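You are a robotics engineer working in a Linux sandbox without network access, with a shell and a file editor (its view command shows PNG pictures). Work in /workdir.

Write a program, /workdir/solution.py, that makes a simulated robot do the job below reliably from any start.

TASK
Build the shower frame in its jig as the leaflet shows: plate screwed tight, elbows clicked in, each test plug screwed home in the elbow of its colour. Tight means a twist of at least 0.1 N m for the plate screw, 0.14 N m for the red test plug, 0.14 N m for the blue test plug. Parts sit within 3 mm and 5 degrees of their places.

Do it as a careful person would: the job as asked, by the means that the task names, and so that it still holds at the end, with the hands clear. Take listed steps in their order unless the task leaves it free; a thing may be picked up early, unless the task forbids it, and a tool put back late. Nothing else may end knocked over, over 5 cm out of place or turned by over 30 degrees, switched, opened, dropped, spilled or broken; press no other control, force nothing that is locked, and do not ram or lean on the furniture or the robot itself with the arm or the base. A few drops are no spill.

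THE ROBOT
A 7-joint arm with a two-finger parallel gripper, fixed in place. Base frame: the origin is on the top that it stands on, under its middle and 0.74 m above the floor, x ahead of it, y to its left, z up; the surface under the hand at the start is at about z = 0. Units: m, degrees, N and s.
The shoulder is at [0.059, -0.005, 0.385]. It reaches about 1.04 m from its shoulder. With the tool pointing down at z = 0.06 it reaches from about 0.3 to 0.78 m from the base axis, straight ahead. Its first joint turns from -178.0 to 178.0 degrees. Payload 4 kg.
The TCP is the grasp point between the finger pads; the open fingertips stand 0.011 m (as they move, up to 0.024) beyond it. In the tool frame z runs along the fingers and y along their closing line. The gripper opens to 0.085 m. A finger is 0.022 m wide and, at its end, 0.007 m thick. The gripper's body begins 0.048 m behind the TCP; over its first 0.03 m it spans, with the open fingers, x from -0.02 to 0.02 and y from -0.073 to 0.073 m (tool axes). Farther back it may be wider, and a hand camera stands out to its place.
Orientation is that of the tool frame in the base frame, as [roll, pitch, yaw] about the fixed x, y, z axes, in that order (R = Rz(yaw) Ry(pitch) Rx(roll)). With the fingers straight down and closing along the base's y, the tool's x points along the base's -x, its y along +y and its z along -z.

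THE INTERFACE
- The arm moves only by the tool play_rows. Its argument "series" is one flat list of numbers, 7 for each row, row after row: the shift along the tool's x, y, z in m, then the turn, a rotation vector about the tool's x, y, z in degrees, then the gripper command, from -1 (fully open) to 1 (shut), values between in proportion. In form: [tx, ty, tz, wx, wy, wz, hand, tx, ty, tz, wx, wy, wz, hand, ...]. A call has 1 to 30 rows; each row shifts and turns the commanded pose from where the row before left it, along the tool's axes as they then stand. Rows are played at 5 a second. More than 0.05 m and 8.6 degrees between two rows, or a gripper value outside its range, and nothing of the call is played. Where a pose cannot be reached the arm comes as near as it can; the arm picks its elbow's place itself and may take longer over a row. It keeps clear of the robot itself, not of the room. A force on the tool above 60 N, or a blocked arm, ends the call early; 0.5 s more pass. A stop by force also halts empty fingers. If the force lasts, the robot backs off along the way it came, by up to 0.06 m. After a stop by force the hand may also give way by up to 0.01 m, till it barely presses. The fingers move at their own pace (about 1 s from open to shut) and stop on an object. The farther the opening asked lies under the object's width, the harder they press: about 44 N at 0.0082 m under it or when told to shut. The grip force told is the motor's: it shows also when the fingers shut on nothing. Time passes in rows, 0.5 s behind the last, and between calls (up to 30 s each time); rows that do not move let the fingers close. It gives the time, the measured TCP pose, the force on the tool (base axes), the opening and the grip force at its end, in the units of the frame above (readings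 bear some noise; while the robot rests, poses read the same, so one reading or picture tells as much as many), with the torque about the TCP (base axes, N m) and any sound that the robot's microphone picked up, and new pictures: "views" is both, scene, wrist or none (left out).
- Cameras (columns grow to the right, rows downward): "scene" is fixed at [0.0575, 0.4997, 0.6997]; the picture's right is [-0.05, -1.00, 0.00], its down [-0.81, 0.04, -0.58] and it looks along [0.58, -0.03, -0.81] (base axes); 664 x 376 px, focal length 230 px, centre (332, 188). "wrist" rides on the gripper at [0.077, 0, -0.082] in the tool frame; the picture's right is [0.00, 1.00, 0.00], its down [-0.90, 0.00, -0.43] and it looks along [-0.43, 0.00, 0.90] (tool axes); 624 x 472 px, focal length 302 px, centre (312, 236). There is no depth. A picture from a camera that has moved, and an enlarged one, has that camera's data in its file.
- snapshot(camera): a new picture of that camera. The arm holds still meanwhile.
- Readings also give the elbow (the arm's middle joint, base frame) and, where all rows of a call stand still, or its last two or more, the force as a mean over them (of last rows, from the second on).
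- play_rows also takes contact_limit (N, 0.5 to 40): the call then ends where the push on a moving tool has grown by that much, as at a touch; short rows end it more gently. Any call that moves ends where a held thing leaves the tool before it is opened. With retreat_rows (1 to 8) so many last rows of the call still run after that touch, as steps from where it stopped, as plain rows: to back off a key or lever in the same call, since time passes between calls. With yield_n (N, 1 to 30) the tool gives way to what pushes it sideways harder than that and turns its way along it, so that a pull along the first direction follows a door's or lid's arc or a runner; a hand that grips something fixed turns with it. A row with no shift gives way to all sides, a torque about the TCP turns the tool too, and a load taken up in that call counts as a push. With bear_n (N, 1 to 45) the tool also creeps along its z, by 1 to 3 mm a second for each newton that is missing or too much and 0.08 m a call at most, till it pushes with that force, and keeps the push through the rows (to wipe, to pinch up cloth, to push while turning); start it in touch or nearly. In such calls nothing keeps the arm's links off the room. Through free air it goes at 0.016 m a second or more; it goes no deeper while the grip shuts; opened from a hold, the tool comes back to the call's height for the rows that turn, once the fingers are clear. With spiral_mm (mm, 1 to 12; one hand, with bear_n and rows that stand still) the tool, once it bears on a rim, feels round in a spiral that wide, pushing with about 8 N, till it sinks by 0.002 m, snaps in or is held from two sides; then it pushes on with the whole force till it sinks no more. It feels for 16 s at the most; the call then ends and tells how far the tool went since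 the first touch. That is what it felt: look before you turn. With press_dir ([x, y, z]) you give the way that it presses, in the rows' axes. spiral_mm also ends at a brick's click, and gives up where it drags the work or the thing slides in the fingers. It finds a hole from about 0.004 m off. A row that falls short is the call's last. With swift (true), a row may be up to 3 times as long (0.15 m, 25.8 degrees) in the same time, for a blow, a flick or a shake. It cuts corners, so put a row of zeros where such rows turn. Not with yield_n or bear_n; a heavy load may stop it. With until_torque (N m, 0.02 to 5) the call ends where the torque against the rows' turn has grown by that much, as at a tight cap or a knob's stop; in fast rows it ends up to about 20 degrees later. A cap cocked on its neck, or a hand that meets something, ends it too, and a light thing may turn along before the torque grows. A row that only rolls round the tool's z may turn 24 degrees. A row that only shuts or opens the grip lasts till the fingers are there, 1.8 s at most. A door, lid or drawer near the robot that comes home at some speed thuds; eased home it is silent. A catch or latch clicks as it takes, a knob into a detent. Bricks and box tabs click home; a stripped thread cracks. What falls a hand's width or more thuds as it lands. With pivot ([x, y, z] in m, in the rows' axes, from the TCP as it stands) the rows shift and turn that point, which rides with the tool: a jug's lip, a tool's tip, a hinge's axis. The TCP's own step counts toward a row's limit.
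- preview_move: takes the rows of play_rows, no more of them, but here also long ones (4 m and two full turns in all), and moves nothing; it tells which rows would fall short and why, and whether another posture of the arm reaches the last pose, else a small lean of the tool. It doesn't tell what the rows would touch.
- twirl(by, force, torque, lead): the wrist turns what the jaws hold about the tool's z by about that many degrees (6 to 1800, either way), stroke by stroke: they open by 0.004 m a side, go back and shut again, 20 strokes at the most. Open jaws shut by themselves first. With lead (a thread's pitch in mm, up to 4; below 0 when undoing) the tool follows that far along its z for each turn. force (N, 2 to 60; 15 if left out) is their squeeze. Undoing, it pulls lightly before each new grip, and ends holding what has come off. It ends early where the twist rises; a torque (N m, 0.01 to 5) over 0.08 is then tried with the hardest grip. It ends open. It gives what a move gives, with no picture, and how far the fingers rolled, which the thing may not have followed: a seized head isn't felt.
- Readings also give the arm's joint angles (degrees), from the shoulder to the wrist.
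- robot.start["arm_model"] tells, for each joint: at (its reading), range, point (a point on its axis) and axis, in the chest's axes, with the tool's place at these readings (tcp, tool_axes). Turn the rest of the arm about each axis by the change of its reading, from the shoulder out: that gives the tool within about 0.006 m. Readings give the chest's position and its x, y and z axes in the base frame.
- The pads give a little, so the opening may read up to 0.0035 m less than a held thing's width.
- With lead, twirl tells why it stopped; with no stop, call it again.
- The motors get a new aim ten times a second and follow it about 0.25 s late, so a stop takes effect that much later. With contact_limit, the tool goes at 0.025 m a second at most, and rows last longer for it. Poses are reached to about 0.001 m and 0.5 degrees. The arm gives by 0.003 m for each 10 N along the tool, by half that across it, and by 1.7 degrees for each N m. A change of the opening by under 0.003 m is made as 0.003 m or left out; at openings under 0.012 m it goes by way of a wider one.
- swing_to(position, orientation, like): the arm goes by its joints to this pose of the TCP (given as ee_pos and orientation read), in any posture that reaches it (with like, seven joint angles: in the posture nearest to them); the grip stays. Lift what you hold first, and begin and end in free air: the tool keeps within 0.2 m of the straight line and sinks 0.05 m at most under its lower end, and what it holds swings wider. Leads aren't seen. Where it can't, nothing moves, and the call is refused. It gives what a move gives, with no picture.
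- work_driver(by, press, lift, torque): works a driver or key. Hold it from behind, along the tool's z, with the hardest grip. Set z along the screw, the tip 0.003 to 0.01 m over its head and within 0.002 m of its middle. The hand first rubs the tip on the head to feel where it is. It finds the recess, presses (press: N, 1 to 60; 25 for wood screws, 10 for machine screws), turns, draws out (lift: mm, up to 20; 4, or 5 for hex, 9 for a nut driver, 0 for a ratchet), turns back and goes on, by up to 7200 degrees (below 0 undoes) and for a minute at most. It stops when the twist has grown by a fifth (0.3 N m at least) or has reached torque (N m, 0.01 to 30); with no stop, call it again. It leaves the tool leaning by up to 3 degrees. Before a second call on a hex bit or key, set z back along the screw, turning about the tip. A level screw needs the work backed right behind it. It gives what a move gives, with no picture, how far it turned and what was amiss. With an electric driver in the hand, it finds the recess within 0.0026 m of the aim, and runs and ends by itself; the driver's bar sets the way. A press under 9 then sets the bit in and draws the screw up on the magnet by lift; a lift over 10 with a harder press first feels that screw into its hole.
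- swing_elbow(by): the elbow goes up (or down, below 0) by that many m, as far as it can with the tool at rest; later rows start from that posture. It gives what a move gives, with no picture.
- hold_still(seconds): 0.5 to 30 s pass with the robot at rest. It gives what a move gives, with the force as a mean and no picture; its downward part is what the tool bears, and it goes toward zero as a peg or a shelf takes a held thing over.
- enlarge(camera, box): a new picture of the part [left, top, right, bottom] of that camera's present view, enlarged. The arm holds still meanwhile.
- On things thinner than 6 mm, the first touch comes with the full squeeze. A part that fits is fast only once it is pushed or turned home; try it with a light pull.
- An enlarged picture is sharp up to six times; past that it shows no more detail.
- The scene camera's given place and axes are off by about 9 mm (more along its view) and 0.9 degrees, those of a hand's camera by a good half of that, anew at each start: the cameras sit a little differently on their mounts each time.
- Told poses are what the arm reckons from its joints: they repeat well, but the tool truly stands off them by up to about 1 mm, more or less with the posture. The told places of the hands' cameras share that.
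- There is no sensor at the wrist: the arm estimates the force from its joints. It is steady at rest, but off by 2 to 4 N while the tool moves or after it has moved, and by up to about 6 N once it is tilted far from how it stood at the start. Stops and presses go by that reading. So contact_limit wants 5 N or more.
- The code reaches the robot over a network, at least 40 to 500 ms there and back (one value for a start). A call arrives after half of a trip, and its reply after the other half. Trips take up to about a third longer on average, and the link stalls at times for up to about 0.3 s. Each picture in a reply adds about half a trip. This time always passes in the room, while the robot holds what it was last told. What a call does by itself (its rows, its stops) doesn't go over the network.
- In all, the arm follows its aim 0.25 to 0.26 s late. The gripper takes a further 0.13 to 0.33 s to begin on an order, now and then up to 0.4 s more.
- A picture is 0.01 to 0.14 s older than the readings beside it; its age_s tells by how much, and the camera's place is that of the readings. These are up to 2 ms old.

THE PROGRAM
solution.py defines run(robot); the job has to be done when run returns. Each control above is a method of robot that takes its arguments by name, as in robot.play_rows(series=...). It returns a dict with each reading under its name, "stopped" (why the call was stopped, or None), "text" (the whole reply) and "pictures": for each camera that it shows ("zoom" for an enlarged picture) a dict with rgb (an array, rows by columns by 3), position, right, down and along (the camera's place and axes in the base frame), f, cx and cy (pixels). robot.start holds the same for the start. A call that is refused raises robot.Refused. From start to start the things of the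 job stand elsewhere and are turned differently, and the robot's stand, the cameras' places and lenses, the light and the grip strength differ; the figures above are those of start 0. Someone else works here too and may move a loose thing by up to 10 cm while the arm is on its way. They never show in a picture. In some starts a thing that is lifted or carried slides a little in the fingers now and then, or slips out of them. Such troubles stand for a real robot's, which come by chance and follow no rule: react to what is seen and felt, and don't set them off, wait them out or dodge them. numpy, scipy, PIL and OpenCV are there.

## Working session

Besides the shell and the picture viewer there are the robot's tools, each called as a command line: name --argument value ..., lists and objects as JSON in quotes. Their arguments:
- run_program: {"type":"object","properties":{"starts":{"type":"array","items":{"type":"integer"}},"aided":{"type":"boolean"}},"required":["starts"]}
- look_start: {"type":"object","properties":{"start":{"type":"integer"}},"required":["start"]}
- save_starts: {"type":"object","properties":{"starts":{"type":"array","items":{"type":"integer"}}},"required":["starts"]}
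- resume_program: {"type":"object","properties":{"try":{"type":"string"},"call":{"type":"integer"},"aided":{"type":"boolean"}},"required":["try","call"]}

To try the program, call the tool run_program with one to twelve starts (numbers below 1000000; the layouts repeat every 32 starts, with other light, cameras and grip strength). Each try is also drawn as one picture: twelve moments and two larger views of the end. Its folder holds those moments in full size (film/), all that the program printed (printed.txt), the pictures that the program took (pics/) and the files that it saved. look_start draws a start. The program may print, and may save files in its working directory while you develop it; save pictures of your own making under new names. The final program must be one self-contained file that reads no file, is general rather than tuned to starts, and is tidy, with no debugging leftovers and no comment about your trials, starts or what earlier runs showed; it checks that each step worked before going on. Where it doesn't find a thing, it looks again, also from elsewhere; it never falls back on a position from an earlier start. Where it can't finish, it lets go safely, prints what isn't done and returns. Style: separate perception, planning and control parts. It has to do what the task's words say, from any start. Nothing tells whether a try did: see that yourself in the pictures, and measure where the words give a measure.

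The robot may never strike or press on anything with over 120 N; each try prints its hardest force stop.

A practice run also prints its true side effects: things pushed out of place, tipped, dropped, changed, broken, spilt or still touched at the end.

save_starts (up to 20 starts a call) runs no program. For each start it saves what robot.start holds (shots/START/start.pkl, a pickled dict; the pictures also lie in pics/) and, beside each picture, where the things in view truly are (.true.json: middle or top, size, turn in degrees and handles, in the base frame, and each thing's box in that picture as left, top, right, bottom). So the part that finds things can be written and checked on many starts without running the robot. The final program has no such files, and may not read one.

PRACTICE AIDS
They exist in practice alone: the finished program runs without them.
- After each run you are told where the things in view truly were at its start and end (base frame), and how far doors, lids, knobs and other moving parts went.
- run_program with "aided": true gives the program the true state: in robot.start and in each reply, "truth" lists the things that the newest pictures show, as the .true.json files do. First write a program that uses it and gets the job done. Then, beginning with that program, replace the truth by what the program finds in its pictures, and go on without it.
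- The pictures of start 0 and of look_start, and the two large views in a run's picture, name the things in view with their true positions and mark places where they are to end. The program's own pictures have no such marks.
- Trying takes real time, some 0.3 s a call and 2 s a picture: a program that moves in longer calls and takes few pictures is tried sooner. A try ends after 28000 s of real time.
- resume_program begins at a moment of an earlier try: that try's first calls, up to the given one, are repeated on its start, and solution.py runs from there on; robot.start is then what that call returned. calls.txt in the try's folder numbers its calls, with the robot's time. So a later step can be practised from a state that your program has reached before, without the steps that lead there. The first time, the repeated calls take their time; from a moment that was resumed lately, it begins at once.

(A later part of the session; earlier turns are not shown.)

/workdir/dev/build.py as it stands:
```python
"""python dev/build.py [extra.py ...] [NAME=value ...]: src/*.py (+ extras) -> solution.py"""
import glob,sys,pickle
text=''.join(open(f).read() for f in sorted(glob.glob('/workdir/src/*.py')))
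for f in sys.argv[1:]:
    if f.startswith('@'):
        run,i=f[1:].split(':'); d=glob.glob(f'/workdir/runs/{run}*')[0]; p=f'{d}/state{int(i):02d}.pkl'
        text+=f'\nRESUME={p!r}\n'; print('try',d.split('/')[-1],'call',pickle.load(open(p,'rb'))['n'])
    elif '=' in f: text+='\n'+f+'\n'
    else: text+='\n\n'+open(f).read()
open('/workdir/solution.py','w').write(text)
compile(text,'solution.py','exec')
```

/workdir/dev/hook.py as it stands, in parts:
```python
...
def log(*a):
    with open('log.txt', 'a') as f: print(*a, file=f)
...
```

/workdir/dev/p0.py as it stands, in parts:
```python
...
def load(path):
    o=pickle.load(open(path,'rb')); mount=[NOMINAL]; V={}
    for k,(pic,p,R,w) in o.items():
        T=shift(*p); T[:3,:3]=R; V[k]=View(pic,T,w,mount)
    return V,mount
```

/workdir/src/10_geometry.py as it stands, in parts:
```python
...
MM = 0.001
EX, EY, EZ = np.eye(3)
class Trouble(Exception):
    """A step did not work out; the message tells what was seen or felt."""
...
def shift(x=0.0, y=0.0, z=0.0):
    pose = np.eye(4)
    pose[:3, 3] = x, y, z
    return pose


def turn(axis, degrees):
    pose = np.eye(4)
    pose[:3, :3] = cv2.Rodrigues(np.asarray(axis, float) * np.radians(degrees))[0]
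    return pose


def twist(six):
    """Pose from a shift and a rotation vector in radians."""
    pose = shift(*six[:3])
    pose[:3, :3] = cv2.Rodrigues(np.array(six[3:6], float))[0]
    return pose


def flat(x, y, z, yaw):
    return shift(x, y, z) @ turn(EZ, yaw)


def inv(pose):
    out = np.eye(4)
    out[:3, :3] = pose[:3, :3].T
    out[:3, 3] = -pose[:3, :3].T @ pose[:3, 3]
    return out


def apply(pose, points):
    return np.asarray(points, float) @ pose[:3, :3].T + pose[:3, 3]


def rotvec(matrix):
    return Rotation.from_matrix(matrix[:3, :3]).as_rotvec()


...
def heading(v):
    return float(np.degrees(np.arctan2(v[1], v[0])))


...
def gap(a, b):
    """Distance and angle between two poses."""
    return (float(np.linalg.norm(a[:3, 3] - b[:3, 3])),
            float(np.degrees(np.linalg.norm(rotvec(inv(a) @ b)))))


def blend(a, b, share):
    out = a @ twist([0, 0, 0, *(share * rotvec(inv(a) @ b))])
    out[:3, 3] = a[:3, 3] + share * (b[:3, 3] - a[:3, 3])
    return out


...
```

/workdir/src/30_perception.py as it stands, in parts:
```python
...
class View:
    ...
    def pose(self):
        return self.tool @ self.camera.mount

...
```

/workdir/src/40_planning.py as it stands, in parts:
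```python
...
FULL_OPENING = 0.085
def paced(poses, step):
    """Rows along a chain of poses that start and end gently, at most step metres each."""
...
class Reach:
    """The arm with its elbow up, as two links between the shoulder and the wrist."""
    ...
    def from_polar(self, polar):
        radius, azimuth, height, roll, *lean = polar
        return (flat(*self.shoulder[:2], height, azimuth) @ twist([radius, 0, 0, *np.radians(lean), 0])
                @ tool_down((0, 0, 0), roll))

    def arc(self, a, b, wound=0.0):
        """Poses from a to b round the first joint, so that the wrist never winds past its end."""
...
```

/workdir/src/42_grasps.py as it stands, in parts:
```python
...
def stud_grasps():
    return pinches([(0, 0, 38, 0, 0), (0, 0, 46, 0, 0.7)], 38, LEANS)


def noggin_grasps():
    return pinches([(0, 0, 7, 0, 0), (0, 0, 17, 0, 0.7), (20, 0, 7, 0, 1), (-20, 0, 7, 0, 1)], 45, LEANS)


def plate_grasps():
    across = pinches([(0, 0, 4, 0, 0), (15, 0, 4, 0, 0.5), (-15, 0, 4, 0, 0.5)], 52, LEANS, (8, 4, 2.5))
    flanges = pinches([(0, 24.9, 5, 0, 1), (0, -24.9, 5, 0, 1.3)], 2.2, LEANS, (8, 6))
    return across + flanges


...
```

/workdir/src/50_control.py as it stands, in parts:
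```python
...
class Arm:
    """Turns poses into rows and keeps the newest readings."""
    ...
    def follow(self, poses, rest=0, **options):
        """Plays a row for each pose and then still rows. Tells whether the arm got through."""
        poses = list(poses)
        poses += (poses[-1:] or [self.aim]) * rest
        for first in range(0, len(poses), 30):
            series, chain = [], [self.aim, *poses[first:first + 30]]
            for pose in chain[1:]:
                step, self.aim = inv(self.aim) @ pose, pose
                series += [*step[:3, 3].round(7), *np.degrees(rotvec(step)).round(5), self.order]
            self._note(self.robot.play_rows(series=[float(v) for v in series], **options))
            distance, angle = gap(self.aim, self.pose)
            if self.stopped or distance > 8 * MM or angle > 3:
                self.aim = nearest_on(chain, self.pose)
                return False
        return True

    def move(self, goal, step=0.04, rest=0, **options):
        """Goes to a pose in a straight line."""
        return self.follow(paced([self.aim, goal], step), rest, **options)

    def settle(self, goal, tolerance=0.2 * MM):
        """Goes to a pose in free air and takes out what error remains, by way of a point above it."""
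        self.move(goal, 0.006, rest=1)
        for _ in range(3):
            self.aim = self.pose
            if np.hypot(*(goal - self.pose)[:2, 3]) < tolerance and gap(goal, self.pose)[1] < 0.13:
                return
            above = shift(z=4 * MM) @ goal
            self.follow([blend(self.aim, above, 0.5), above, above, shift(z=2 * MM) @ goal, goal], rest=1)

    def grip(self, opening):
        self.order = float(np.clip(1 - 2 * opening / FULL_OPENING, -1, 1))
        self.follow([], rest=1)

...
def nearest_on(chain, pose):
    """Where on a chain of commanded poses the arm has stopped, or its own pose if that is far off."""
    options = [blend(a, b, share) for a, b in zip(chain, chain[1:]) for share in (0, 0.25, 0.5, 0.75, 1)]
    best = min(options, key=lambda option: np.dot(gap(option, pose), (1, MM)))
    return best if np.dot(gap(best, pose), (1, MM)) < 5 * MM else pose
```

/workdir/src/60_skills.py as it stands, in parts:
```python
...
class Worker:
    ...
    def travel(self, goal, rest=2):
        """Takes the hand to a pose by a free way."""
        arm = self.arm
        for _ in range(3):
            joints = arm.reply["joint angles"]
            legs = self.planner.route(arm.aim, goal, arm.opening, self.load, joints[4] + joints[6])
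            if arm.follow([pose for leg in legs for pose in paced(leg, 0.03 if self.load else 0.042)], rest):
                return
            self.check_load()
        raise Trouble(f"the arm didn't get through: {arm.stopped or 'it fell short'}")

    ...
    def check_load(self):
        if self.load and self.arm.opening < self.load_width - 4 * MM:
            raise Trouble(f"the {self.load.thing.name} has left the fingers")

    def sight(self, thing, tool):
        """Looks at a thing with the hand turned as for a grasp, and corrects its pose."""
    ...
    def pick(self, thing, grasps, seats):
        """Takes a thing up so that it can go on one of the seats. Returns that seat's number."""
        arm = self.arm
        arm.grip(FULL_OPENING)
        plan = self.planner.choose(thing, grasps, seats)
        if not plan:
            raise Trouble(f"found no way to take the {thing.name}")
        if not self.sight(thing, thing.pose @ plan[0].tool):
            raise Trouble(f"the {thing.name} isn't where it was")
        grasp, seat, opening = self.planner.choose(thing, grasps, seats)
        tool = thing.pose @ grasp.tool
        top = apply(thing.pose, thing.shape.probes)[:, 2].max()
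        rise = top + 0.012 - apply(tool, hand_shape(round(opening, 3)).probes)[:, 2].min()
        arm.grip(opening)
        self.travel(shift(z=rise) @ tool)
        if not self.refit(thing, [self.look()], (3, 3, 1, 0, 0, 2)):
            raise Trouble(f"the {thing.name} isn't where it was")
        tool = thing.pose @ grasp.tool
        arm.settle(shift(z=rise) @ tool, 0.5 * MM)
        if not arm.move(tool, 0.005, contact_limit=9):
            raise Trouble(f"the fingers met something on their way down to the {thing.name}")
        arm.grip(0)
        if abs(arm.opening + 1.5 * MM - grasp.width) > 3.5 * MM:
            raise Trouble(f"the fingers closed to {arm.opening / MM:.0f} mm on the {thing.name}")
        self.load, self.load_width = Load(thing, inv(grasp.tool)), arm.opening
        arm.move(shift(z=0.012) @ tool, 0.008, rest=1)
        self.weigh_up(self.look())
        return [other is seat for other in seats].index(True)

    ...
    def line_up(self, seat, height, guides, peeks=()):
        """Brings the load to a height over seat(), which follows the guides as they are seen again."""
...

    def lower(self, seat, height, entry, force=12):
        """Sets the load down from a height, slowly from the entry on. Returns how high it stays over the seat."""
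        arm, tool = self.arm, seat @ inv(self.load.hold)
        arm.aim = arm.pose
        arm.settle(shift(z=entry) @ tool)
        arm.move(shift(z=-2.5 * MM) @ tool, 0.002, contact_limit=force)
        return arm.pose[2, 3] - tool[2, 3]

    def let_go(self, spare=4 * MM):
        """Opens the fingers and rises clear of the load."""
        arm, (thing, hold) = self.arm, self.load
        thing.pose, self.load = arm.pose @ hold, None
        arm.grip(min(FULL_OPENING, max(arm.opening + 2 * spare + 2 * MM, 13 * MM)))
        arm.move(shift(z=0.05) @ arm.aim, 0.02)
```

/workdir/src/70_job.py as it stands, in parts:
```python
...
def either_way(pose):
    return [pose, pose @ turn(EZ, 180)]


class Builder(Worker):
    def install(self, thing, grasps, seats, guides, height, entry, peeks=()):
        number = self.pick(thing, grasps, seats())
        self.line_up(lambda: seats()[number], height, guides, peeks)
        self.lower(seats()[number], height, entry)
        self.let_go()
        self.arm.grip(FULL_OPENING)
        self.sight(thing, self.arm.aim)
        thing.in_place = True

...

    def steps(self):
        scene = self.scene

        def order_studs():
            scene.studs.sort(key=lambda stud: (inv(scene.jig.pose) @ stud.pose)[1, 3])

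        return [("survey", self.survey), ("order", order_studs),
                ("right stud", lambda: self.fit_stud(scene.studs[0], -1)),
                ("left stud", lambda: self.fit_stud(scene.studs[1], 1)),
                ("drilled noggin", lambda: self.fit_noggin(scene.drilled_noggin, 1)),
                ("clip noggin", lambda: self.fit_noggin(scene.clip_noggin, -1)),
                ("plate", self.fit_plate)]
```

```bash
cd /workdir && python - <<'E'
p='/workdir/src/60_skills.py'; s=open(p).read()
a=s.index('    def lower(self'); b=s.index('    def let_go(self')
s=s[:a]+'''    def lower(self, seat, entry, tries, force=10, above=1.5 * MM):
        """Sets the load on its seat, slowly from the entry height on. Where it meets a rim, it tries beside it."""
        arm = self.arm
        for x, y in tries:
            tool = seat @ shift(x * MM, y * MM) @ inv(self.load.hold)
            arm.settle(shift(z=entry) @ tool)
            arm.move(shift(z=-2.5 * MM) @ tool, 0.002, contact_limit=force)
            self.check_load()
            if arm.pose[2, 3] - tool[2, 3] < above:
                return
        raise Trouble(f"the {self.load.thing.name} stays {(arm.pose - tool)[2, 3] / MM:.0f} mm over its seat")

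'''+s[b:]
open(p,'w').write(s)
p='/workdir/src/70_job.py'; s=open(p).read()
a=s.index('    def install(self'); b=s.index('    def steps(self')
s=s[:a]+'''    def install(self, thing, grasps, seats, guides, height, entry, tries, peeks=(), snug=None):
        number = self.pick(thing, grasps, seats())
        self.line_up(lambda: seats()[number], height, guides, peeks)
        self.lower(seats()[number], entry, tries)
        if snug is not None:
            self.arm.move(shift(*snug) @ seats()[number] @ inv(self.load.hold), 0.002)
        self.let_go()
        self.arm.grip(FULL_OPENING)
        self.sight(thing, self.arm.aim)
        thing.in_place = True

    def fit_stud(self, stud, side):
        jig = self.scene.jig
        self.install(stud, stud_grasps(), lambda: either_way(jig.pose @ shift(0, side * 135 * MM, 15 * MM)),
                     [jig], 0.04, 0.022, round_about(1), snug=jig.pose[:3, :3] @ (1.6, 1.6, 0) * MM)

    def fit_noggin(self, noggin, side):
        scene = self.scene

        def seats():
            ends = []
            for stud in scene.studs:
                far = np.sign(stud.pose[:3, 0] @ scene.jig.pose[:3, 0])
                ends.append(apply(stud.pose, (far * side * 60 * MM, 0, 31 * MM)))
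            return either_way(flat(*np.mean(ends, axis=0), heading(ends[1] - ends[0])))

        tries = [(x, 0) for x in (0, 0.6, -0.6, 1.2, -1.2, 1.8, -1.8)]
        self.install(noggin, noggin_grasps(), seats, scene.studs, 0.045, 0.035, tries, [(0.09, 0, 0.03), (-0.09, 0, 0.03)])

    def fit_plate(self):
        scene = self.scene

        def seats():
            return [min(either_way(scene.drilled_noggin.pose @ shift(z=32 * MM)),
                        key=lambda pose: pose[:3, 0] @ scene.jig.pose[:3, 1])]

        self.install(scene.plate, plate_grasps(), seats, [scene.drilled_noggin], 0.02, 0.005, [(0, 0)], [(0, -0.06, 0.04)])

'''+s[b:]
s=s.replace('''class Builder(Worker):''','''def round_about(*radii):
    """Offsets at which to try for a hole: the middle, and then rings round it."""
    return [(0, 0)] + [(radius * np.cos(angle), radius * np.sin(angle)) for ring, radius in enumerate(radii)
                       for angle in np.linspace(0, 2 * np.pi, 5 + 3 * ring)[:-1] + ring]


class Builder(Worker):''')
open(p,'w').write(s)
E
python dev/build.py dev/hook.py @011:2
```

```text
try 011_start0 call 25
```

resume_program --try "011_start0" --call 25

```text
start 0: the program ran to its end; ended at 129 s after 55 calls; force stops 0; side effects: none; picture: runs/012_start0/film.png
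truly, at the start (base frame, m): housed stud middle [0.274, 0.603, 0.032], turned -19.0 degrees; housed stud middle [0.362, -0.053, 0.032], turned -180.0 degrees; drilled noggin middle [0.423, 0.498, 0.016], turned 1.0 degrees; clip noggin middle [0.234, 0.396, 0.029], turned 174.0 degrees; mixer plate middle [0.467, 0.235, 0.01], turned -97.0 degrees; plate screw middle [0.569, -0.085, 0.004], turned -20.0 degrees; red elbow tail middle [0.206, -0.218, 0.02], turned -88.0 degrees; red test plug middle [0.39, -0.211, 0.019], turned -92.0 degrees; plate screw middle [0.429, -0.133, 0.004], turned -22.0 degrees; blue elbow tail middle [0.214, -0.143, 0.02], turned -99.0 degrees; blue test plug middle [0.475, -0.167, 0.019], turned -16.0 degrees; leaflet middle [0.623, 0.16, 0.133], turned -90.0 degrees
truly, at the end (base frame, m): housed stud middle [0.296, 0.301, 0.047], turned 0.0 degrees; housed stud middle [0.296, 0.031, 0.047], turned 180.0 degrees; drilled noggin middle [0.423, 0.498, 0.016], turned 1.0 degrees; clip noggin middle [0.234, 0.396, 0.029], turned 174.0 degrees; mixer plate middle [0.467, 0.235, 0.01], turned -97.0 degrees; red elbow tail middle [0.206, -0.218, 0.02], turned -88.0 degrees; red test plug middle [0.39, -0.211, 0.019], turned -92.0 degrees; blue elbow tail middle [0.214, -0.143, 0.02], turned -99.0 degrees; blue test plug middle [0.475, -0.167, 0.019], turned -16.0 degrees; leaflet middle [0.623, 0.16, 0.133], turned -90.0 degrees
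n = sum(self.reach.strain(pose @ grasp.tool) for pose in (thing.pose, seat))
  File "solution.py", line 1000, in <genexpr>
    strain = sum(self.reach.strain(pose @ grasp.tool) for pose in (thing.pose, seat))
                                   ~~~~~^~~~~~~~~~~~
ValueError: matmul: Input operand 0 does not have enough dimensions (has 0, gufunc core with signature (n?,k),(k,m?)->(n?,m?) requires 1)
```

```bash
cd /workdir && dev/L 012 2 4 | cut -c1-170 | head -64; python dev/build.py dev/hook.py
```

```text
=== 2 right stud (call 25,cpu 0)
  #26 p 1  t37.9 [135.7,352.0,360.4] [-169.8,-8.2,-12.9] F[1.7,-0.5,-0.6] w85.1
  #27 p 18  t42.2 [415.0,-54.8,179.2] [-179.9,11.8,0.3] F[2.0,-1.2,-1.4] w85.1
 fit1 refit second stud s0.83 n314 (361.9 -53.0 -0.1 y0.48 t0.0) d[-0.17  0.26  0.85][0.   0.   0.08]
  #29 p 1  t43.8 [415.1,-54.9,179.1] [-179.9,11.8,0.3] F[2.0,-1.2,-1.2] w58.3
  #30 p 10  t46.4 [367.4,-53.4,95.5] [-179.9,11.9,0.3] F[0.9,-0.3,-1.0] w58.3
 fit2 refit second stud s0.82 n278 (362.0 -53.0 -0.1 y0.52 t0.0) d[0.07 0.   0.06][0.   0.   0.03]
  #32 p 4  t47.9 [367.5,-53.5,95.6] [-179.9,11.8,0.3] F[0.9,-0.3,-0.9] w58.3
  #33 p 6  t49.7 [366.4,-52.3,95.3] [-179.9,11.9,0.8] F[1.9,-1.1,-0.7] w58.3
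  #34 p 6  t51.5 [366.7,-53.4,95.3] [-179.9,12.2,0.4] F[0.8,-0.8,-0.7] w58.3
  #35 p 6  t53.2 [366.4,-52.6,95.4] [-179.9,12.2,0.4] F[0.8,-0.6,-0.8] w58.3
  #36 p 9 {cl9} t55.6 [366.2,-52.7,61.8] [-179.9,12.2,0.3] F[0.7,-0.1,-0.5] w58.3
  #37 p 1  t57.4 [366.0,-53.2,61.6] [179.8,12.2,0.3] F[-0.4,-1.0,-0.1] w38.0
  #38 p 5  t59.0 [366.3,-52.9,73.4] [179.7,12.2,0.2] F[1.7,-0.6,-2.8] w38.0
 fit3 weigh_up second stud s0.84 n251 (362.0 -53.0 11.9 y0.37 t0.1) d[ 0.58  0.19 -0.08][ 0.24 -0.26  0.1 ]
  #40 p 17  t63.2 [299.5,30.0,115.1] [179.5,12.1,-0.3] F[1.5,-1.4,-2.8] w38.0
 fit4 weigh_up second stud s0.79 n251 (295.4 29.7 53.7 y-0.09 t0.3) d[ 0.06 -0.01  0.13][-0.03 -0.02 -0.  ]
 fit5 refit jig s0.82 n100 (295.6 165.2 -0.3 y-0.08 t0.0) d[-0.02  0.24  0.72][ 0.    0.   -0.06]
  #42 p 6  t65.1 [299.5,30.7,97.5] [179.5,12.1,-0.3] F[1.0,-0.8,-2.7] w38.0
  #43 p 6  t66.9 [299.3,29.4,98.6] [-180.0,12.6,-0.3] F[0.7,0.1,-2.8] w38.0
  #44 p 6  t68.7 [300.1,30.3,97.6] [179.4,12.1,-0.4] F[0.6,-0.4,-2.5] w38.0
  #45 p 6  t70.4 [300.0,30.2,98.2] [-180.0,12.1,-0.2] F[1.3,-0.4,-2.1] w38.0
  #46 p 15 {cl10} t74.5 [299.9,30.8,76.8] [-180.0,12.1,-0.2] F[1.3,-0.5,-2.8] w38.0 stopped in row 15: the force on the tool changed by as much as was asked; the commande
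  #47 p 4  t75.8 [300.4,31.0,76.4] [179.8,12.2,-0.2] F[-1.6,-3.0,1.9] w38.0
  #48 p 1  t77.0 [301.3,31.8,75.4] [-179.7,12.2,-0.1] F[0.6,-1.4,-0.6] w48.5
  #49 p 5  t78.5 [301.2,31.9,125.5] [-179.7,12.1,-0.1] F[0.1,-1.1,-0.5] w48.5
  #50 p 1  t80.1 [301.4,31.9,125.7] [-179.7,12.2,-0.1] F[0.2,-1.1,-0.5] w85.1
  #51 p 7  t82.1 [349.9,29.9,194.7] [-179.7,12.1,-0.1] F[-0.2,-1.6,-1.1] w85.1
 fit6 refit second stud s0.81 n301 (297.0 30.8 15.3 y-0.06 t0.1) d[ 0.85 -0.19  0.35][-0.    0.   -0.01]
=== 3 left stud (call 52,cpu 1)
  #53 p 1  t83.0 [349.8,29.9,194.6] [-179.7,12.2,-0.1] F[-0.1,-1.7,-1.0] w85.1
  #54 p 19  t87.5 [291.8,595.2,189.0] [-179.8,0.2,-18.2] F[1.2,-1.0,-0.3] w85.1
 fit7 refit first stud s0.78 n323 (274.4 603.2 -0.0 y-18.59 t0.0) d[ 0.37 -0.8   0.97][ 0.    0.   -0.01]
  #56 p 1  t89.3 [291.8,595.4,189.0] [-179.8,0.2,-18.2] F[1.3,-1.0,-0.3] w58.3
  #57 p 10  t91.9 [272.7,603.4,96.0] [-179.8,0.2,-18.2] F[0.5,-1.1,-1.2] w58.3
 fit8 refit first stud s0.84 n297 (274.1 603.2 -0.2 y-18.57 t0.0) d[-0.28 -0.06 -0.19][0.   0.   0.02]
  #59 p 4  t93.4 [271.2,603.7,96.3] [-179.8,0.2,-18.2] F[0.2,-1.0,-1.0] w58.3
  #60 p 6  t95.2 [274.2,603.1,93.8] [-179.8,0.2,-18.7] F[0.8,0.0,-0.3] w58.3
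  #61 p 6  t96.9 [275.1,603.0,93.7] [179.8,-0.4,-18.7] F[0.9,-1.5,0.5] w58.3
  #62 p 6  t98.7 [273.6,602.9,94.5] [-179.8,0.2,-18.7] F[0.0,-2.0,-0.2] w58.3
  #63 p 9 {cl9} t101.1 [273.4,603.3,61.1] [-179.8,0.2,-18.7] F[0.8,-0.5,0.6] w58.3
  #64 p 1  t102.6 [273.3,603.2,60.9] [-179.8,0.2,-18.3] F[0.8,-0.5,0.9] w38.0
  #65 p 5  t104.2 [273.3,602.8,72.9] [-179.8,0.2,-18.3] F[-0.1,-0.7,-2.6] w38.0
 fit9 weigh_up first stud s0.79 n240 (274.1 602.7 11.8 y-18.50 t0.1) d[ 1.02 -0.07 -0.81][-0.12 -0.3  -0.2 ]
  #67 p 23  t109.5 [295.3,300.0,115.5] [180.0,0.4,0.4] F[1.1,-0.9,-2.5] w38.0
 fit10 weigh_up first stud s0.76 n240 (295.8 299.9 54.3 y0.22 t0.2) d[-0.07 -0.05 -0.06][-0.04 -0.01  0.02]
 fit11 refit jig s0.71 n77 (295.5 164.6 -0.2 y-0.02 t0.0) d[-0.1  -0.67  0.01][0.   0.   0.06]
  #69 p 6  t111.5 [295.1,299.1,97.5] [180.0,0.4,0.4] F[1.4,-1.3,-3.1] w38.0
  #70 p 6  t113.2 [295.4,299.8,98.5] [-179.5,0.3,-0.1] F[1.0,-0.2,-2.3] w38.0
  #71 p 6  t115.0 [294.5,300.0,98.0] [180.0,0.4,0.4] F[0.5,-0.6,-2.6] w38.0
  #72 p 6  t116.8 [295.0,299.6,97.7] [180.0,0.4,0.4] F[0.7,-1.3,-2.3] w38.0
  #73 p 15 {cl10} t120.3 [295.0,299.6,76.0] [-179.9,0.2,0.1] F[-0.3,-0.8,3.0] w38.0
  #74 p 4  t121.7 [295.4,300.5,75.7] [-179.9,0.3,0.0] F[-1.5,-0.7,1.3] w38.0
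  #75 p 1  t123.3 [295.5,300.5,75.7] [-179.9,0.3,-0.1] F[0.5,-1.6,-1.0] w48.5
  #76 p 5  t124.9 [296.7,300.5,125.8] [-179.9,0.3,-0.1] F[1.3,-0.7,-0.8] w48.5
  #77 p 1  t126.2 [296.7,300.5,125.7] [-179.9,0.3,-0.1] F[1.4,-0.8,-0.8] w85.1
  #78 p 6  t128.0 [317.9,298.0,201.8] [-179.9,0.3,-0.1] F[0.0,-1.3,-0.2] w85.1
 fit12 refit first stud s0.79 n322 (296.5 300.6 15.2 y-0.06 t0.1) d[0.52 0.14 0.62][-0.    0.    0.12]
```

```bash
cd /workdir && cat > dev/e7.py <<'E'
def run(robot):
    arm=Arm(robot); reach=Reach(robot.start); rng=np.random.default_rng(1)
    def err(): 
        d=arm.pose[:3,3]-arm.aim[:3,3]; return np.r_[d*1e3,np.degrees(rotvec(arm.pose@inv(arm.aim)))]
    A=np.r_[np.array([1,1,0.7])*MM,np.radians([0.6,0.6,0.6])]; Bv=np.r_[np.array([-1,1,-0.7])*MM,np.radians([0.6,-0.6,0.6])]
    def v1(g,s=1.5,n=14): return [g@twist(s*A*(-1)**k*(1-k/n)) for k in range(n)]
    def v2(g,s=1.5,n=24): return [g@twist(s*(A*np.cos(k*np.pi/2)+Bv*np.sin(k*np.pi/2))*(1-k/n)) for k in range(n)]
    def v3(g): return v2(g,1.5,12)
    def v4(g): return v1(g,3,14)
    def v0(g): return []
    out={}
    for base in ([0.3,20,0.2,10,0,12],[0.55,-20,0.15,-80,0,0]):
        g=reach.from_polar(base); arm.follow(paced(reach.arc(arm.aim,g),0.04),1)
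        for rep in range(3):
            for name,v in (('none',v0),('alt',v1),('alt3',v4),('circ24',v2),('circ12',v3)):
                via=g@twist(np.r_[rng.normal(size=3)*5*MM,rng.normal(size=3)*0.02])
                arm.follow([via,via,g,g]+v(g)+[g],1); out.setdefault((base[0],name),[]).append(err())
    for k,e in out.items(): log(k,'mean',np.mean(e,0),'sd',np.std(e,0))
E
python dev/build.py dev/hook.py dev/e7.py
```

```text
(no output)
```

run_program --starts '[0]'

```text
start 0: the program ran to its end; ended at 139 s after 32 calls; force stops 0; side effects: none; picture: runs/013_start0/film.png
truly, at the start (base frame, m): housed stud middle [0.274, 0.603, 0.032], turned -19.0 degrees; housed stud middle [0.362, -0.053, 0.032], turned -180.0 degrees; drilled noggin middle [0.423, 0.498, 0.016], turned 1.0 degrees; clip noggin middle [0.234, 0.396, 0.029], turned 174.0 degrees; mixer plate middle [0.467, 0.235, 0.01], turned -97.0 degrees; plate screw middle [0.569, -0.085, 0.004], turned -20.0 degrees; red elbow tail middle [0.206, -0.218, 0.02], turned -88.0 degrees; red test plug middle [0.39, -0.211, 0.019], turned -92.0 degrees; plate screw middle [0.429, -0.133, 0.004], turned -22.0 degrees; blue elbow tail middle [0.214, -0.143, 0.02], turned -99.0 degrees; blue test plug middle [0.475, -0.167, 0.019], turned -16.0 degrees; leaflet middle [0.623, 0.16, 0.133], turned -90.0 degrees
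truly, at the end (base frame, m): housed stud middle [0.274, 0.603, 0.032], turned -19.0 degrees; housed stud middle [0.362, -0.053, 0.032], turned -180.0 degrees; drilled noggin middle [0.423, 0.498, 0.016], turned 1.0 degrees; clip noggin middle [0.234, 0.396, 0.029], turned 174.0 degrees; mixer plate middle [0.467, 0.235, 0.01], turned -97.0 degrees; plate screw middle [0.569, -0.085, 0.004], turned -20.0 degrees; red elbow tail middle [0.206, -0.218, 0.02], turned -88.0 degrees; red test plug middle [0.39, -0.211, 0.019], turned -92.0 degrees; plate screw middle [0.429, -0.133, 0.004], turned -22.0 degrees; blue elbow tail middle [0.214, -0.143, 0.02], turned -99.0 degrees; blue test plug middle [0.475, -0.167, 0.019], turned -16.0 degrees; orange screwdriver middle [0.403, -0.315, 0.015], turned 5.0 degrees; leaflet middle [0.623, 0.16, 0.133], turned -90.0 degrees
```

```bash
cd /workdir && cat runs/013*/log.txt
```

```text
(0.3, 'none') mean [ 0.89 -0.44 -0.37  0.1   0.   -0.04] sd [0.22 0.45 0.33 0.2  0.03 0.1 ]
(0.3, 'alt') mean [ 0.69 -0.51 -0.73 -0.07  0.02 -0.04] sd [0.22 0.49 0.34 0.1  0.01 0.07]
(0.3, 'alt3') mean [ 0.53 -0.64 -0.73 -0.01 -0.14  0.06] sd [0.45 0.33 0.37 0.08 0.05 0.18]
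(0.3, 'circ24') mean [ 0.73 -0.91 -1.23 -0.   -0.02  0.08] sd [0.25 0.36 0.66 0.16 0.08 0.03]
(0.3, 'circ12') mean [ 0.89 -1.07 -0.97 -0.14  0.09  0.16] sd [0.28 0.33 0.54 0.17 0.05 0.13]
(0.55, 'none') mean [ 0.24 -1.86 -2.   -0.02  0.07 -0.03] sd [0.26 0.17 0.43 0.08 0.18 0.09]
(0.55, 'alt') mean [ 0.44 -1.76 -2.57  0.02 -0.07 -0.07] sd [0.57 0.12 0.29 0.07 0.14 0.12]
(0.55, 'alt3') mean [ 0.14 -1.66 -2.6  -0.03  0.04 -0.  ] sd [0.57 0.24 0.7  0.09 0.13 0.16]
(0.55, 'circ24') mean [-0.1  -1.46 -2.73  0.01  0.03  0.07] sd [0.63 0.09 0.45 0.14 0.06 0.09]
(0.55, 'circ12') mean [-0.26 -1.72 -2.8  -0.07 -0.02 -0.2 ] sd [0.66 0.05 0.51 0.16 0.21 0.08]
```

```bash
cd /workdir && cat > dev/e8.py <<'E'
def run(robot):
    arm=Arm(robot); reach=Reach(robot.start); rng=np.random.default_rng(1)
    def err(): 
        d=arm.pose[:3,3]-arm.aim[:3,3]; return np.r_[d*1e3,np.degrees(rotvec(arm.pose@inv(arm.aim)))]
    g=arm.aim; via=g@twist([0.004,0.004,-0.008,0,0,0])
    def test(name,rows,n=4):
        for k in range(n):
            arm.follow(rows+[via,via,g,g],1); log(name,err())
    test('plain',[],5)
    test('tiny shift',[g@shift(0.04*MM*k) for k in range(1,21)]+[g],3)
    test('tiny turn',[g@turn(EY,0.04*k) for k in range(1,21)]+[g],3)
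    test('shift+turn',[g@twist([0.02,0,0,0,0,0.1])]*2+[g],3)
    test('shift',[g@twist([0.02,0.02,0.01,0,0,0])]*2+[g],3)
    test('turn',[g@twist([0,0,0,0.07,0.07,0.07])]*2+[g],3)
    test('turn2',[g@turn(EX,6),g@turn(EX,6)@turn(EY,6),g@turn(EY,6),g],3)
    for k in range(3):
        arm.follow([g@twist([0.004,-0.004,0.008,0.01,0.01,0.01])],1); arm.follow([g],1); test('split',[],1)
E
python dev/build.py dev/hook.py dev/e8.py
```

```text
(no output)
```

run_program --starts '[0]'

```text
start 0: the program ran to its end; ended at 79 s after 32 calls; force stops 0; side effects: none; picture: runs/014_start0/film.png
truly, at the start (base frame, m): housed stud middle [0.274, 0.603, 0.032], turned -19.0 degrees; housed stud middle [0.362, -0.053, 0.032], turned -180.0 degrees; drilled noggin middle [0.423, 0.498, 0.016], turned 1.0 degrees; clip noggin middle [0.234, 0.396, 0.029], turned 174.0 degrees; mixer plate middle [0.467, 0.235, 0.01], turned -97.0 degrees; plate screw middle [0.569, -0.085, 0.004], turned -20.0 degrees; red elbow tail middle [0.206, -0.218, 0.02], turned -88.0 degrees; red test plug middle [0.39, -0.211, 0.019], turned -92.0 degrees; plate screw middle [0.429, -0.133, 0.004], turned -22.0 degrees; blue elbow tail middle [0.214, -0.143, 0.02], turned -99.0 degrees; blue test plug middle [0.475, -0.167, 0.019], turned -16.0 degrees; leaflet middle [0.623, 0.16, 0.133], turned -90.0 degrees
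truly, at the end (base frame, m): housed stud middle [0.274, 0.603, 0.032], turned -19.0 degrees; housed stud middle [0.362, -0.053, 0.032], turned -180.0 degrees; drilled noggin middle [0.423, 0.498, 0.016], turned 1.0 degrees; clip noggin middle [0.234, 0.396, 0.029], turned 174.0 degrees; mixer plate middle [0.467, 0.235, 0.01], turned -97.0 degrees; plate screw middle [0.569, -0.085, 0.004], turned -20.0 degrees; red elbow tail middle [0.206, -0.218, 0.02], turned -88.0 degrees; red test plug middle [0.39, -0.211, 0.019], turned -92.0 degrees; plate screw middle [0.429, -0.133, 0.004], turned -22.0 degrees; blue elbow tail middle [0.214, -0.143, 0.02], turned -99.0 degrees; blue test plug middle [0.475, -0.167, 0.019], turned -16.0 degrees; leaflet middle [0.623, 0.16, 0.133], turned -90.0 degrees
```

```bash
cd /workdir && cat runs/014*/log.txt
```

```text
plain [-0.1  0.2 -0.4  0.   0.   0. ]
plain [-0.1  0.5  0.2  0.   0.   0. ]
plain [-0.3  0.  -0.3  0.   0.  -0.1]
plain [-0.2 -0.3  0.   0.   0.  -0.1]
plain [-0.1 -0.1  0.   0.   0.   0. ]
tiny shift [ 1.2 -0.2  0.4  0.   0.   0. ]
tiny shift [ 1.8 -0.2  0.4  0.   0.   0. ]
tiny shift [2.5 0.2 0.  0.  0.  0. ]
tiny turn [ 2.5 -0.4 -0.2  0.   0.  -0.1]
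tiny turn [ 2.6 -0.3  0.3  0.   0.  -0.1]
tiny turn [ 1.8 -0.1 -0.1  0.   0.  -0.1]
shift+turn [ 2.   0.1 -0.4  0.  -0.2 -0. ]
shift+turn [ 2.  -0.5 -0.2  0.   0.1 -0.1]
shift+turn [ 2.  -0.2 -0.2  0.  -0.1  0.1]
shift [ 2.6 -0.4 -0.1  0.  -0.1  0.1]
shift [ 2.4 -0.2 -0.4  0.  -0.1  0.1]
shift [ 2.4 -0.3 -0.2  0.  -0.1  0.1]
turn [ 2.6 -0.5  0.   0.1  0.   0.1]
turn [ 2.3 -0.2 -0.1  0.1  0.1 -0.1]
turn [ 2.6 -0.2 -0.2 -0.2 -0.1  0.1]
turn2 [ 2.  -0.2 -0.3  0.2  0.1 -0.1]
turn2 [ 2.1  0.3 -0.1 -0.2  0.1  0. ]
turn2 [ 2.5 -0.3  0.1  0.3  0.1 -0.1]
split [ 2.8 -0.3  0.5 -0.1  0.  -0.2]
split [ 2.2  0.   0.  -0.1  0.  -0.2]
split [ 2.5  0.3  0.2 -0.1  0.  -0.2]
```

```bash
cd /workdir
python - <<'E'
p='/workdir/src/50_control.py'; s=open(p).read()
s=s.replace('''            series, chain = [], [self.aim, *poses[first:first + 30]]
            for pose in chain[1:]:
                step, self.aim = inv(self.aim) @ pose, pose
                series += [*step[:3, 3].round(7), *np.degrees(rotvec(step)).round(5), self.order]
''','''            series, chain = [], [self.aim]
            for pose in poses[first:first + 30]:
                step = inv(self.aim) @ pose
                along, about = step[:3, 3].round(4), np.degrees(rotvec(step)).round(2)
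                if len(chain) > 1 and pose is previous or gap(self.aim, pose) < (0.1 * MM, 0) and not about.any():
                    along = about = np.zeros(3)
                self.aim, previous = self.aim @ twist([*along, *np.radians(about)]), pose
                series += [*along, *about, self.order]
                chain.append(self.aim)
''')
s=s.replace('''                if len(chain) > 1 and pose is previous or gap(self.aim, pose) < (0.1 * MM, 0) and not about.any():
                    along = about = np.zeros(3)
                self.aim, previous = self.aim @ twist([*along, *np.radians(about)]), pose
''','''                self.aim = self.aim @ twist([*along, *np.radians(about)])
''')
a=s.index('    def settle('); b=s.index('    def grip(')
s=s[:a]+'''    def trust_readings(self):
        """At rest in free air, draws the reckoned aim towards the pose that is read."""
        share = np.clip(gap(self.aim, self.pose)[0] / (1.5 * MM), 0.25, 0.9)
        position = blend(self.aim, self.pose, share)[:3, 3]
        self.aim = blend(self.aim, self.pose, 0.3)
        self.aim[:3, 3] = position

    def settle(self, goal):
        """Goes to a pose in free air, a second time if it lands beside it."""
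        for _ in range(3):
            self.move(goal, 0.008, rest=1)
            self.trust_readings()
            if np.hypot(*(goal - self.pose)[:2, 3]) < 0.7 * MM:
                return

'''+s[b:]
s=s.replace('''    options = [blend(a, b, share) for a, b in zip(chain, chain[1:]) for share in (0, 0.25, 0.5, 0.75, 1)]''','''    options = [blend(a, b, share) for a, b in zip(chain, chain[1:]) for share in np.linspace(0, 1, 9)]''')
open(p,'w').write(s)
p='/workdir/src/60_skills.py'; s=open(p).read()
s=s.replace('''0.042)], rest):
                return
''','''0.042)], rest):
                return arm.trust_readings()
''')
s=s.replace("arm.settle(shift(z=rise) @ tool, 0.5 * MM)","arm.settle(shift(z=rise) @ tool)")
open(p,'w').write(s)
E
python dev/build.py dev/hook.py; grep -h -m1 -o 'stopped in row.*' runs/012*/log.txt | head -2
```

```text
stopped in row 15: the force on the tool changed by as much as was asked; the commanded pose now lies on the row's line, as far along as the tool got
```

run_program --starts '[0,2,5]'

```text
start 0: the program ran to its end; ended at 180 s after 104 calls; force stops 0; side effects: sf clipper is still touched; picture: runs/015_start0/film.png
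truly, at the start (base frame, m): housed stud middle [0.274, 0.603, 0.032], turned -19.0 degrees; housed stud middle [0.362, -0.053, 0.032], turned -180.0 degrees; drilled noggin middle [0.423, 0.498, 0.016], turned 1.0 degrees; clip noggin middle [0.234, 0.396, 0.029], turned 174.0 degrees; mixer plate middle [0.467, 0.235, 0.01], turned -97.0 degrees; plate screw middle [0.569, -0.085, 0.004], turned -20.0 degrees; red elbow tail middle [0.206, -0.218, 0.02], turned -88.0 degrees; red test plug middle [0.39, -0.211, 0.019], turned -92.0 degrees; plate screw middle [0.429, -0.133, 0.004], turned -22.0 degrees; blue elbow tail middle [0.214, -0.143, 0.02], turned -99.0 degrees; blue test plug middle [0.475, -0.167, 0.019], turned -16.0 degrees; leaflet middle [0.623, 0.16, 0.133], turned -90.0 degrees
truly, at the end (base frame, m): housed stud middle [0.296, 0.3, 0.047], turned 0.0 degrees; housed stud middle [0.296, 0.03, 0.047], turned -180.0 degrees; drilled noggin middle [0.356, 0.166, 0.062], turned 90.0 degrees; clip noggin middle [0.236, 0.256, 0.15], turned -90.0 degrees; mixer plate middle [0.467, 0.235, 0.01], turned -97.0 degrees; red elbow tail middle [0.206, -0.218, 0.02], turned -88.0 degrees; red test plug middle [0.39, -0.211, 0.019], turned -92.0 degrees; blue elbow tail middle [0.214, -0.143, 0.02], turned -99.0 degrees; blue test plug middle [0.475, -0.167, 0.019], turned -16.0 degrees; leaflet middle [0.623, 0.16, 0.133], turned -90.0 degrees
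t() @ shift(*peek) @ inv(self.load.hold))
    ~~~~~~~~~~~^^^^^^^^^^^^^^^^^^^^^^^^^^^^^^^^^^^^^^^^^^^^^^^^^^^^^^^^^^^^^^^
  File "solution.py", line 1173, in travel
    legs = self.planner.route(arm.aim, goal, arm.opening, self.load, joints[4] + joints[6])
  File "solution.py", line 982, in route
    raise Trouble("found no free way for the hand")
<run_path>.Trouble: found no free way for the hand

start 2: the program ran to its end; ended at 84 s after 44 calls; force stops 0; side effects: sf stud1 is still touched; picture: runs/015_start2/film.png
truly, at the start (base frame, m): housed stud middle [0.078, 0.391, 0.032], turned -147.0 degrees; housed stud middle [0.47, -0.155, 0.032], turned 39.0 degrees; drilled noggin middle [0.224, 0.38, 0.016], turned 40.0 degrees; clip noggin middle [0.239, 0.267, 0.029], turned -133.0 degrees; mixer plate middle [0.454, 0.213, 0.01], turned -52.0 degrees; plate screw middle [0.748, 0.039, 0.004], turned -133.0 degrees; red elbow tail middle [0.582, -0.28, 0.02], turned -48.0 degrees; red test plug middle [0.732, -0.085, 0.019], turned -139.0 degrees; plate screw middle [0.654, -0.07, 0.004], turned 126.0 degrees; blue elbow tail middle [0.555, -0.196, 0.02], turned -57.0 degrees; blue test plug middle [0.816, -0.068, 0.019], turned 157.0 degrees; leaflet middle [0.615, 0.283, 0.133], turned -45.0 degrees; orange screwdriver middle [0.779, -0.25, 0.015], turned 39.0 degrees
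truly, at the end (base frame, m): housed stud middle [0.078, 0.391, 0.032], turned -147.0 degrees; housed stud middle [0.472, -0.052, 0.057], turned 45.0 degrees; drilled noggin middle [0.224, 0.38, 0.016], turned 40.0 degrees; clip noggin middle [0.239, 0.267, 0.029], turned -133.0 degrees; mixer plate middle [0.454, 0.213, 0.01], turned -52.0 degrees; red elbow tail middle [0.582, -0.28, 0.02], turned -48.0 degrees; red test plug middle [0.732, -0.085, 0.019], turned -139.0 degrees; blue elbow tail middle [0.555, -0.196, 0.02], turned -57.0 degrees; blue test plug middle [0.816, -0.068, 0.019], turned 157.0 degrees; leaflet middle [0.615, 0.283, 0.133], turned -45.0 degrees; orange screwdriver middle [0.779, -0.25, 0.015], turned 39.0 degrees
^^^^^^^^^^^^^^^^^^^^^^^^^^^^^^^^^^^^^^^^^^^^^^^^^^^^
  File "solution.py", line 1324, in install
    self.lower(seats()[number], entry, tries)
    ~~~~~~~~~~^^^^^^^^^^^^^^^^^^^^^^^^^^^^^^^
  File "solution.py", line 1296, in lower
    raise Trouble(f"the {self.load.thing.name} stays {(arm.pose - tool)[2, 3] / MM:.0f} mm over its seat")
<run_path>.Trouble: the second stud stays 10 mm over its seat

start 5: the program ran to its end; ended at 186 s after 109 calls; force stops 0; side effects: sf clipper is still touched; picture: runs/015_start5/film.png
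truly, at the start (base frame, m): housed stud middle [0.229, 0.558, 0.032], turned -3.0 degrees; housed stud middle [0.279, -0.061, 0.032], turned 8.0 degrees; drilled noggin middle [0.32, 0.488, 0.016], turned 0.0 degrees; clip noggin middle [0.333, 0.419, 0.029], turned -2.0 degrees; mixer plate middle [0.458, 0.26, 0.01], turned -91.0 degrees; red elbow tail middle [0.24, -0.224, 0.02], turned -93.0 degrees; red test plug middle [0.512, -0.036, 0.019], turned -117.0 degrees; plate screw middle [0.468, 0.108, 0.004], turned 69.0 degrees; blue elbow tail middle [0.238, -0.153, 0.02], turned -97.0 degrees; blue test plug middle [0.46, -0.174, 0.019], turned -132.0 degrees; leaflet middle [0.623, 0.241, 0.133], turned -91.0 degrees
truly, at the end (base frame, m): housed stud middle [0.296, 0.301, 0.047], turned 0.0 degrees; housed stud middle [0.296, 0.031, 0.047], turned 0.0 degrees; drilled noggin middle [0.356, 0.166, 0.062], turned 90.0 degrees; clip noggin middle [0.236, 0.255, 0.15], turned 90.0 degrees; mixer plate middle [0.458, 0.26, 0.01], turned -91.0 degrees; red elbow tail middle [0.24, -0.224, 0.02], turned -93.0 degrees; red test plug middle [0.512, -0.036, 0.019], turned -117.0 degrees; plate screw middle [0.468, 0.108, 0.004], turned 69.0 degrees; blue elbow tail middle [0.238, -0.153, 0.02], turned -97.0 degrees; blue test plug middle [0.46, -0.174, 0.019], turned -132.0 degrees; leaflet middle [0.623, 0.241, 0.133], turned -91.0 degrees
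t() @ shift(*peek) @ inv(self.load.hold))
    ~~~~~~~~~~~^^^^^^^^^^^^^^^^^^^^^^^^^^^^^^^^^^^^^^^^^^^^^^^^^^^^^^^^^^^^^^^
  File "solution.py", line 1173, in travel
    legs = self.planner.route(arm.aim, goal, arm.opening, self.load, joints[4] + joints[6])
  File "solution.py", line 982, in route
    raise Trouble("found no free way for the hand")
<run_path>.Trouble: found no free way for the hand
```

```bash
cd /workdir && dev/L 015_start2 2 3 | cut -c1-150 | head -42; dev/L 015_start0 4 5 | cut -c1-150 | tail -22
```

```text
=== 2 right stud (call 21,cpu 11)
  #22 p 1  t42.1 [90.8,358.1,360.1] [-170.1,-8.1,-5.5] F[1.5,-1.9,1.0] w85.1
  #23 p 22  t47.3 [491.6,-140.0,205.2] [180.0,-0.1,38.8] F[1.8,1.0,-1.5] w85.1
 fit24 refit second stud s0.78 n322 (469.8 -155.3 0.5 y38.75 t0.0) d[-0.04 -0.28 -0.64][0.   0.   0.05]
  #25 p 1  t48.9 [491.7,-140.0,205.3] [180.0,-0.1,38.8] F[1.9,1.0,-1.5] w58.5
  #26 p 10  t51.5 [469.4,-154.9,94.2] [-179.9,0.0,38.8] F[1.7,-0.5,1.3] w58.5
 fit25 refit second stud s0.84 n290 (469.8 -155.3 -0.2 y38.77 t0.0) d[ 0.02  0.04 -0.65][0.   0.   0.03]
  #28 p 4  t53.1 [469.5,-154.9,94.3] [180.0,0.0,38.8] F[1.6,-0.6,1.2] w58.5
  #29 p 9 {cl9} t55.5 [470.4,-155.4,60.0] [-179.9,0.0,38.8] F[1.2,-1.1,-0.9] w58.5
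  #30 p 1  t57.1 [470.4,-155.4,60.0] [-179.9,0.0,38.8] F[0.9,-1.1,-0.3] w38.0
  #31 p 5  t58.6 [470.1,-156.0,72.0] [-179.9,0.0,38.8] F[0.0,-1.2,-5.5] w38.0
 fit26 weigh_up second stud s0.79 n196 (469.7 -156.1 12.0 y38.77 t0.1) d[-0.35  0.07  0.33][ 0.04  0.01 -0.03]
  #33 p 17  t62.8 [470.9,-52.2,115.6] [-180.0,0.1,44.8] F[1.6,-0.4,-2.6] w38.0
 fit27 weigh_up second stud s0.71 n196 (470.5 -52.5 55.6 y44.77 t0.1) d[-0.03  0.01 -0.03][ 0.01 -0.   -0.  ]
 fit28 refit jig s0.70 n54 (375.4 43.6 0.3 y45.24 t0.0) d[ 0.89  0.04 -0.87][0.   0.   0.25]
  #35 p 6  t64.8 [471.9,-51.2,97.3] [-179.9,0.1,45.3] F[0.2,0.1,-1.3] w38.0
  #36 p 15 {cl10} t67.2 [471.1,-52.3,88.4] [179.9,-0.4,45.4] F[-0.5,-0.3,-0.9] w38.0 stopped in row 9: the force on the tool changed by as much as was
  #37 p 5  t68.8 [472.2,-51.0,96.9] [-179.8,0.0,45.4] F[0.2,-0.6,-2.0] w38.0
  #38 p 15 {cl10} t70.9 [471.8,-51.5,89.6] [-180.0,-0.4,45.5] F[-2.0,-1.3,1.4] w38.0 stopped in row 8: the force on the tool changed by as much as was
  #39 p 4  t72.3 [470.6,-50.3,96.9] [180.0,-0.3,45.4] F[-0.9,0.2,-2.6] w38.0
  #40 p 15 {cl10} t74.8 [470.3,-51.3,87.3] [179.7,-0.3,45.4] F[-1.5,-1.5,-0.7] w38.0 stopped in row 10: the force on the tool changed by as much as wa
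  #41 p 5  t76.4 [471.1,-51.8,97.4] [180.0,0.1,45.4] F[-0.4,0.7,-3.2] w38.0
  #42 p 15 {cl10} t79.3 [470.2,-53.1,83.6] [179.7,-0.2,45.3] F[0.1,0.3,-1.5] w38.0 stopped in row 12: the force on the tool changed by as much as was 
  #43 p 5  t80.9 [472.5,-51.7,97.3] [179.7,-0.1,45.3] F[0.3,0.1,-3.4] w38.0
  #44 p 15 {cl10} t83.5 [471.3,-52.3,85.5] [179.8,-0.2,45.2] F[-2.9,-1.6,-1.5] w38.0 stopped in row 10: the force on the tool changed by as much as wa
Traceback (most recent call last):
  File "solution.py",line 1433,in run
    log(f'=== {i} {name} (call {spy.n},cpu {time.process_time():.0f})'); step()
                                                                          ~~~~^^
  File "solution.py",line 1366,in <lambda>
    ("right stud",lambda: self.fit_stud(scene.studs[0],-1)),
                           ~~~~~~~~~~~~~^^^^^^^^^^^^^^^^^^^^
  File "solution.py",line 1334,in fit_stud
    self.install(stud,stud_grasps(),lambda: either_way(jig.pose @ shift(0,side * 135 * MM,15 * MM)),
    ~~~~~~~~~~~~^^^^^^^^^^^^^^^^^^^^^^^^^^^^^^^^^^^^^^^^^^^^^^^^^^^^^^^^^^^^^^^^^^^^^^^^^^^^^^^^^^^^^^^^
  File "solution.py",line 1324,in install
    self.lower(seats()[number],entry,tries)
    ~~~~~~~~~~^^^^^^^^^^^^^^^^^^^^^^^^^^^^^^^
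  File "solution.py",line 1296,in lower
    raise Trouble(f"the {self.load.thing.name} stays {(arm.pose - tool)[2,3] / MM:.0f} mm over its seat")
```

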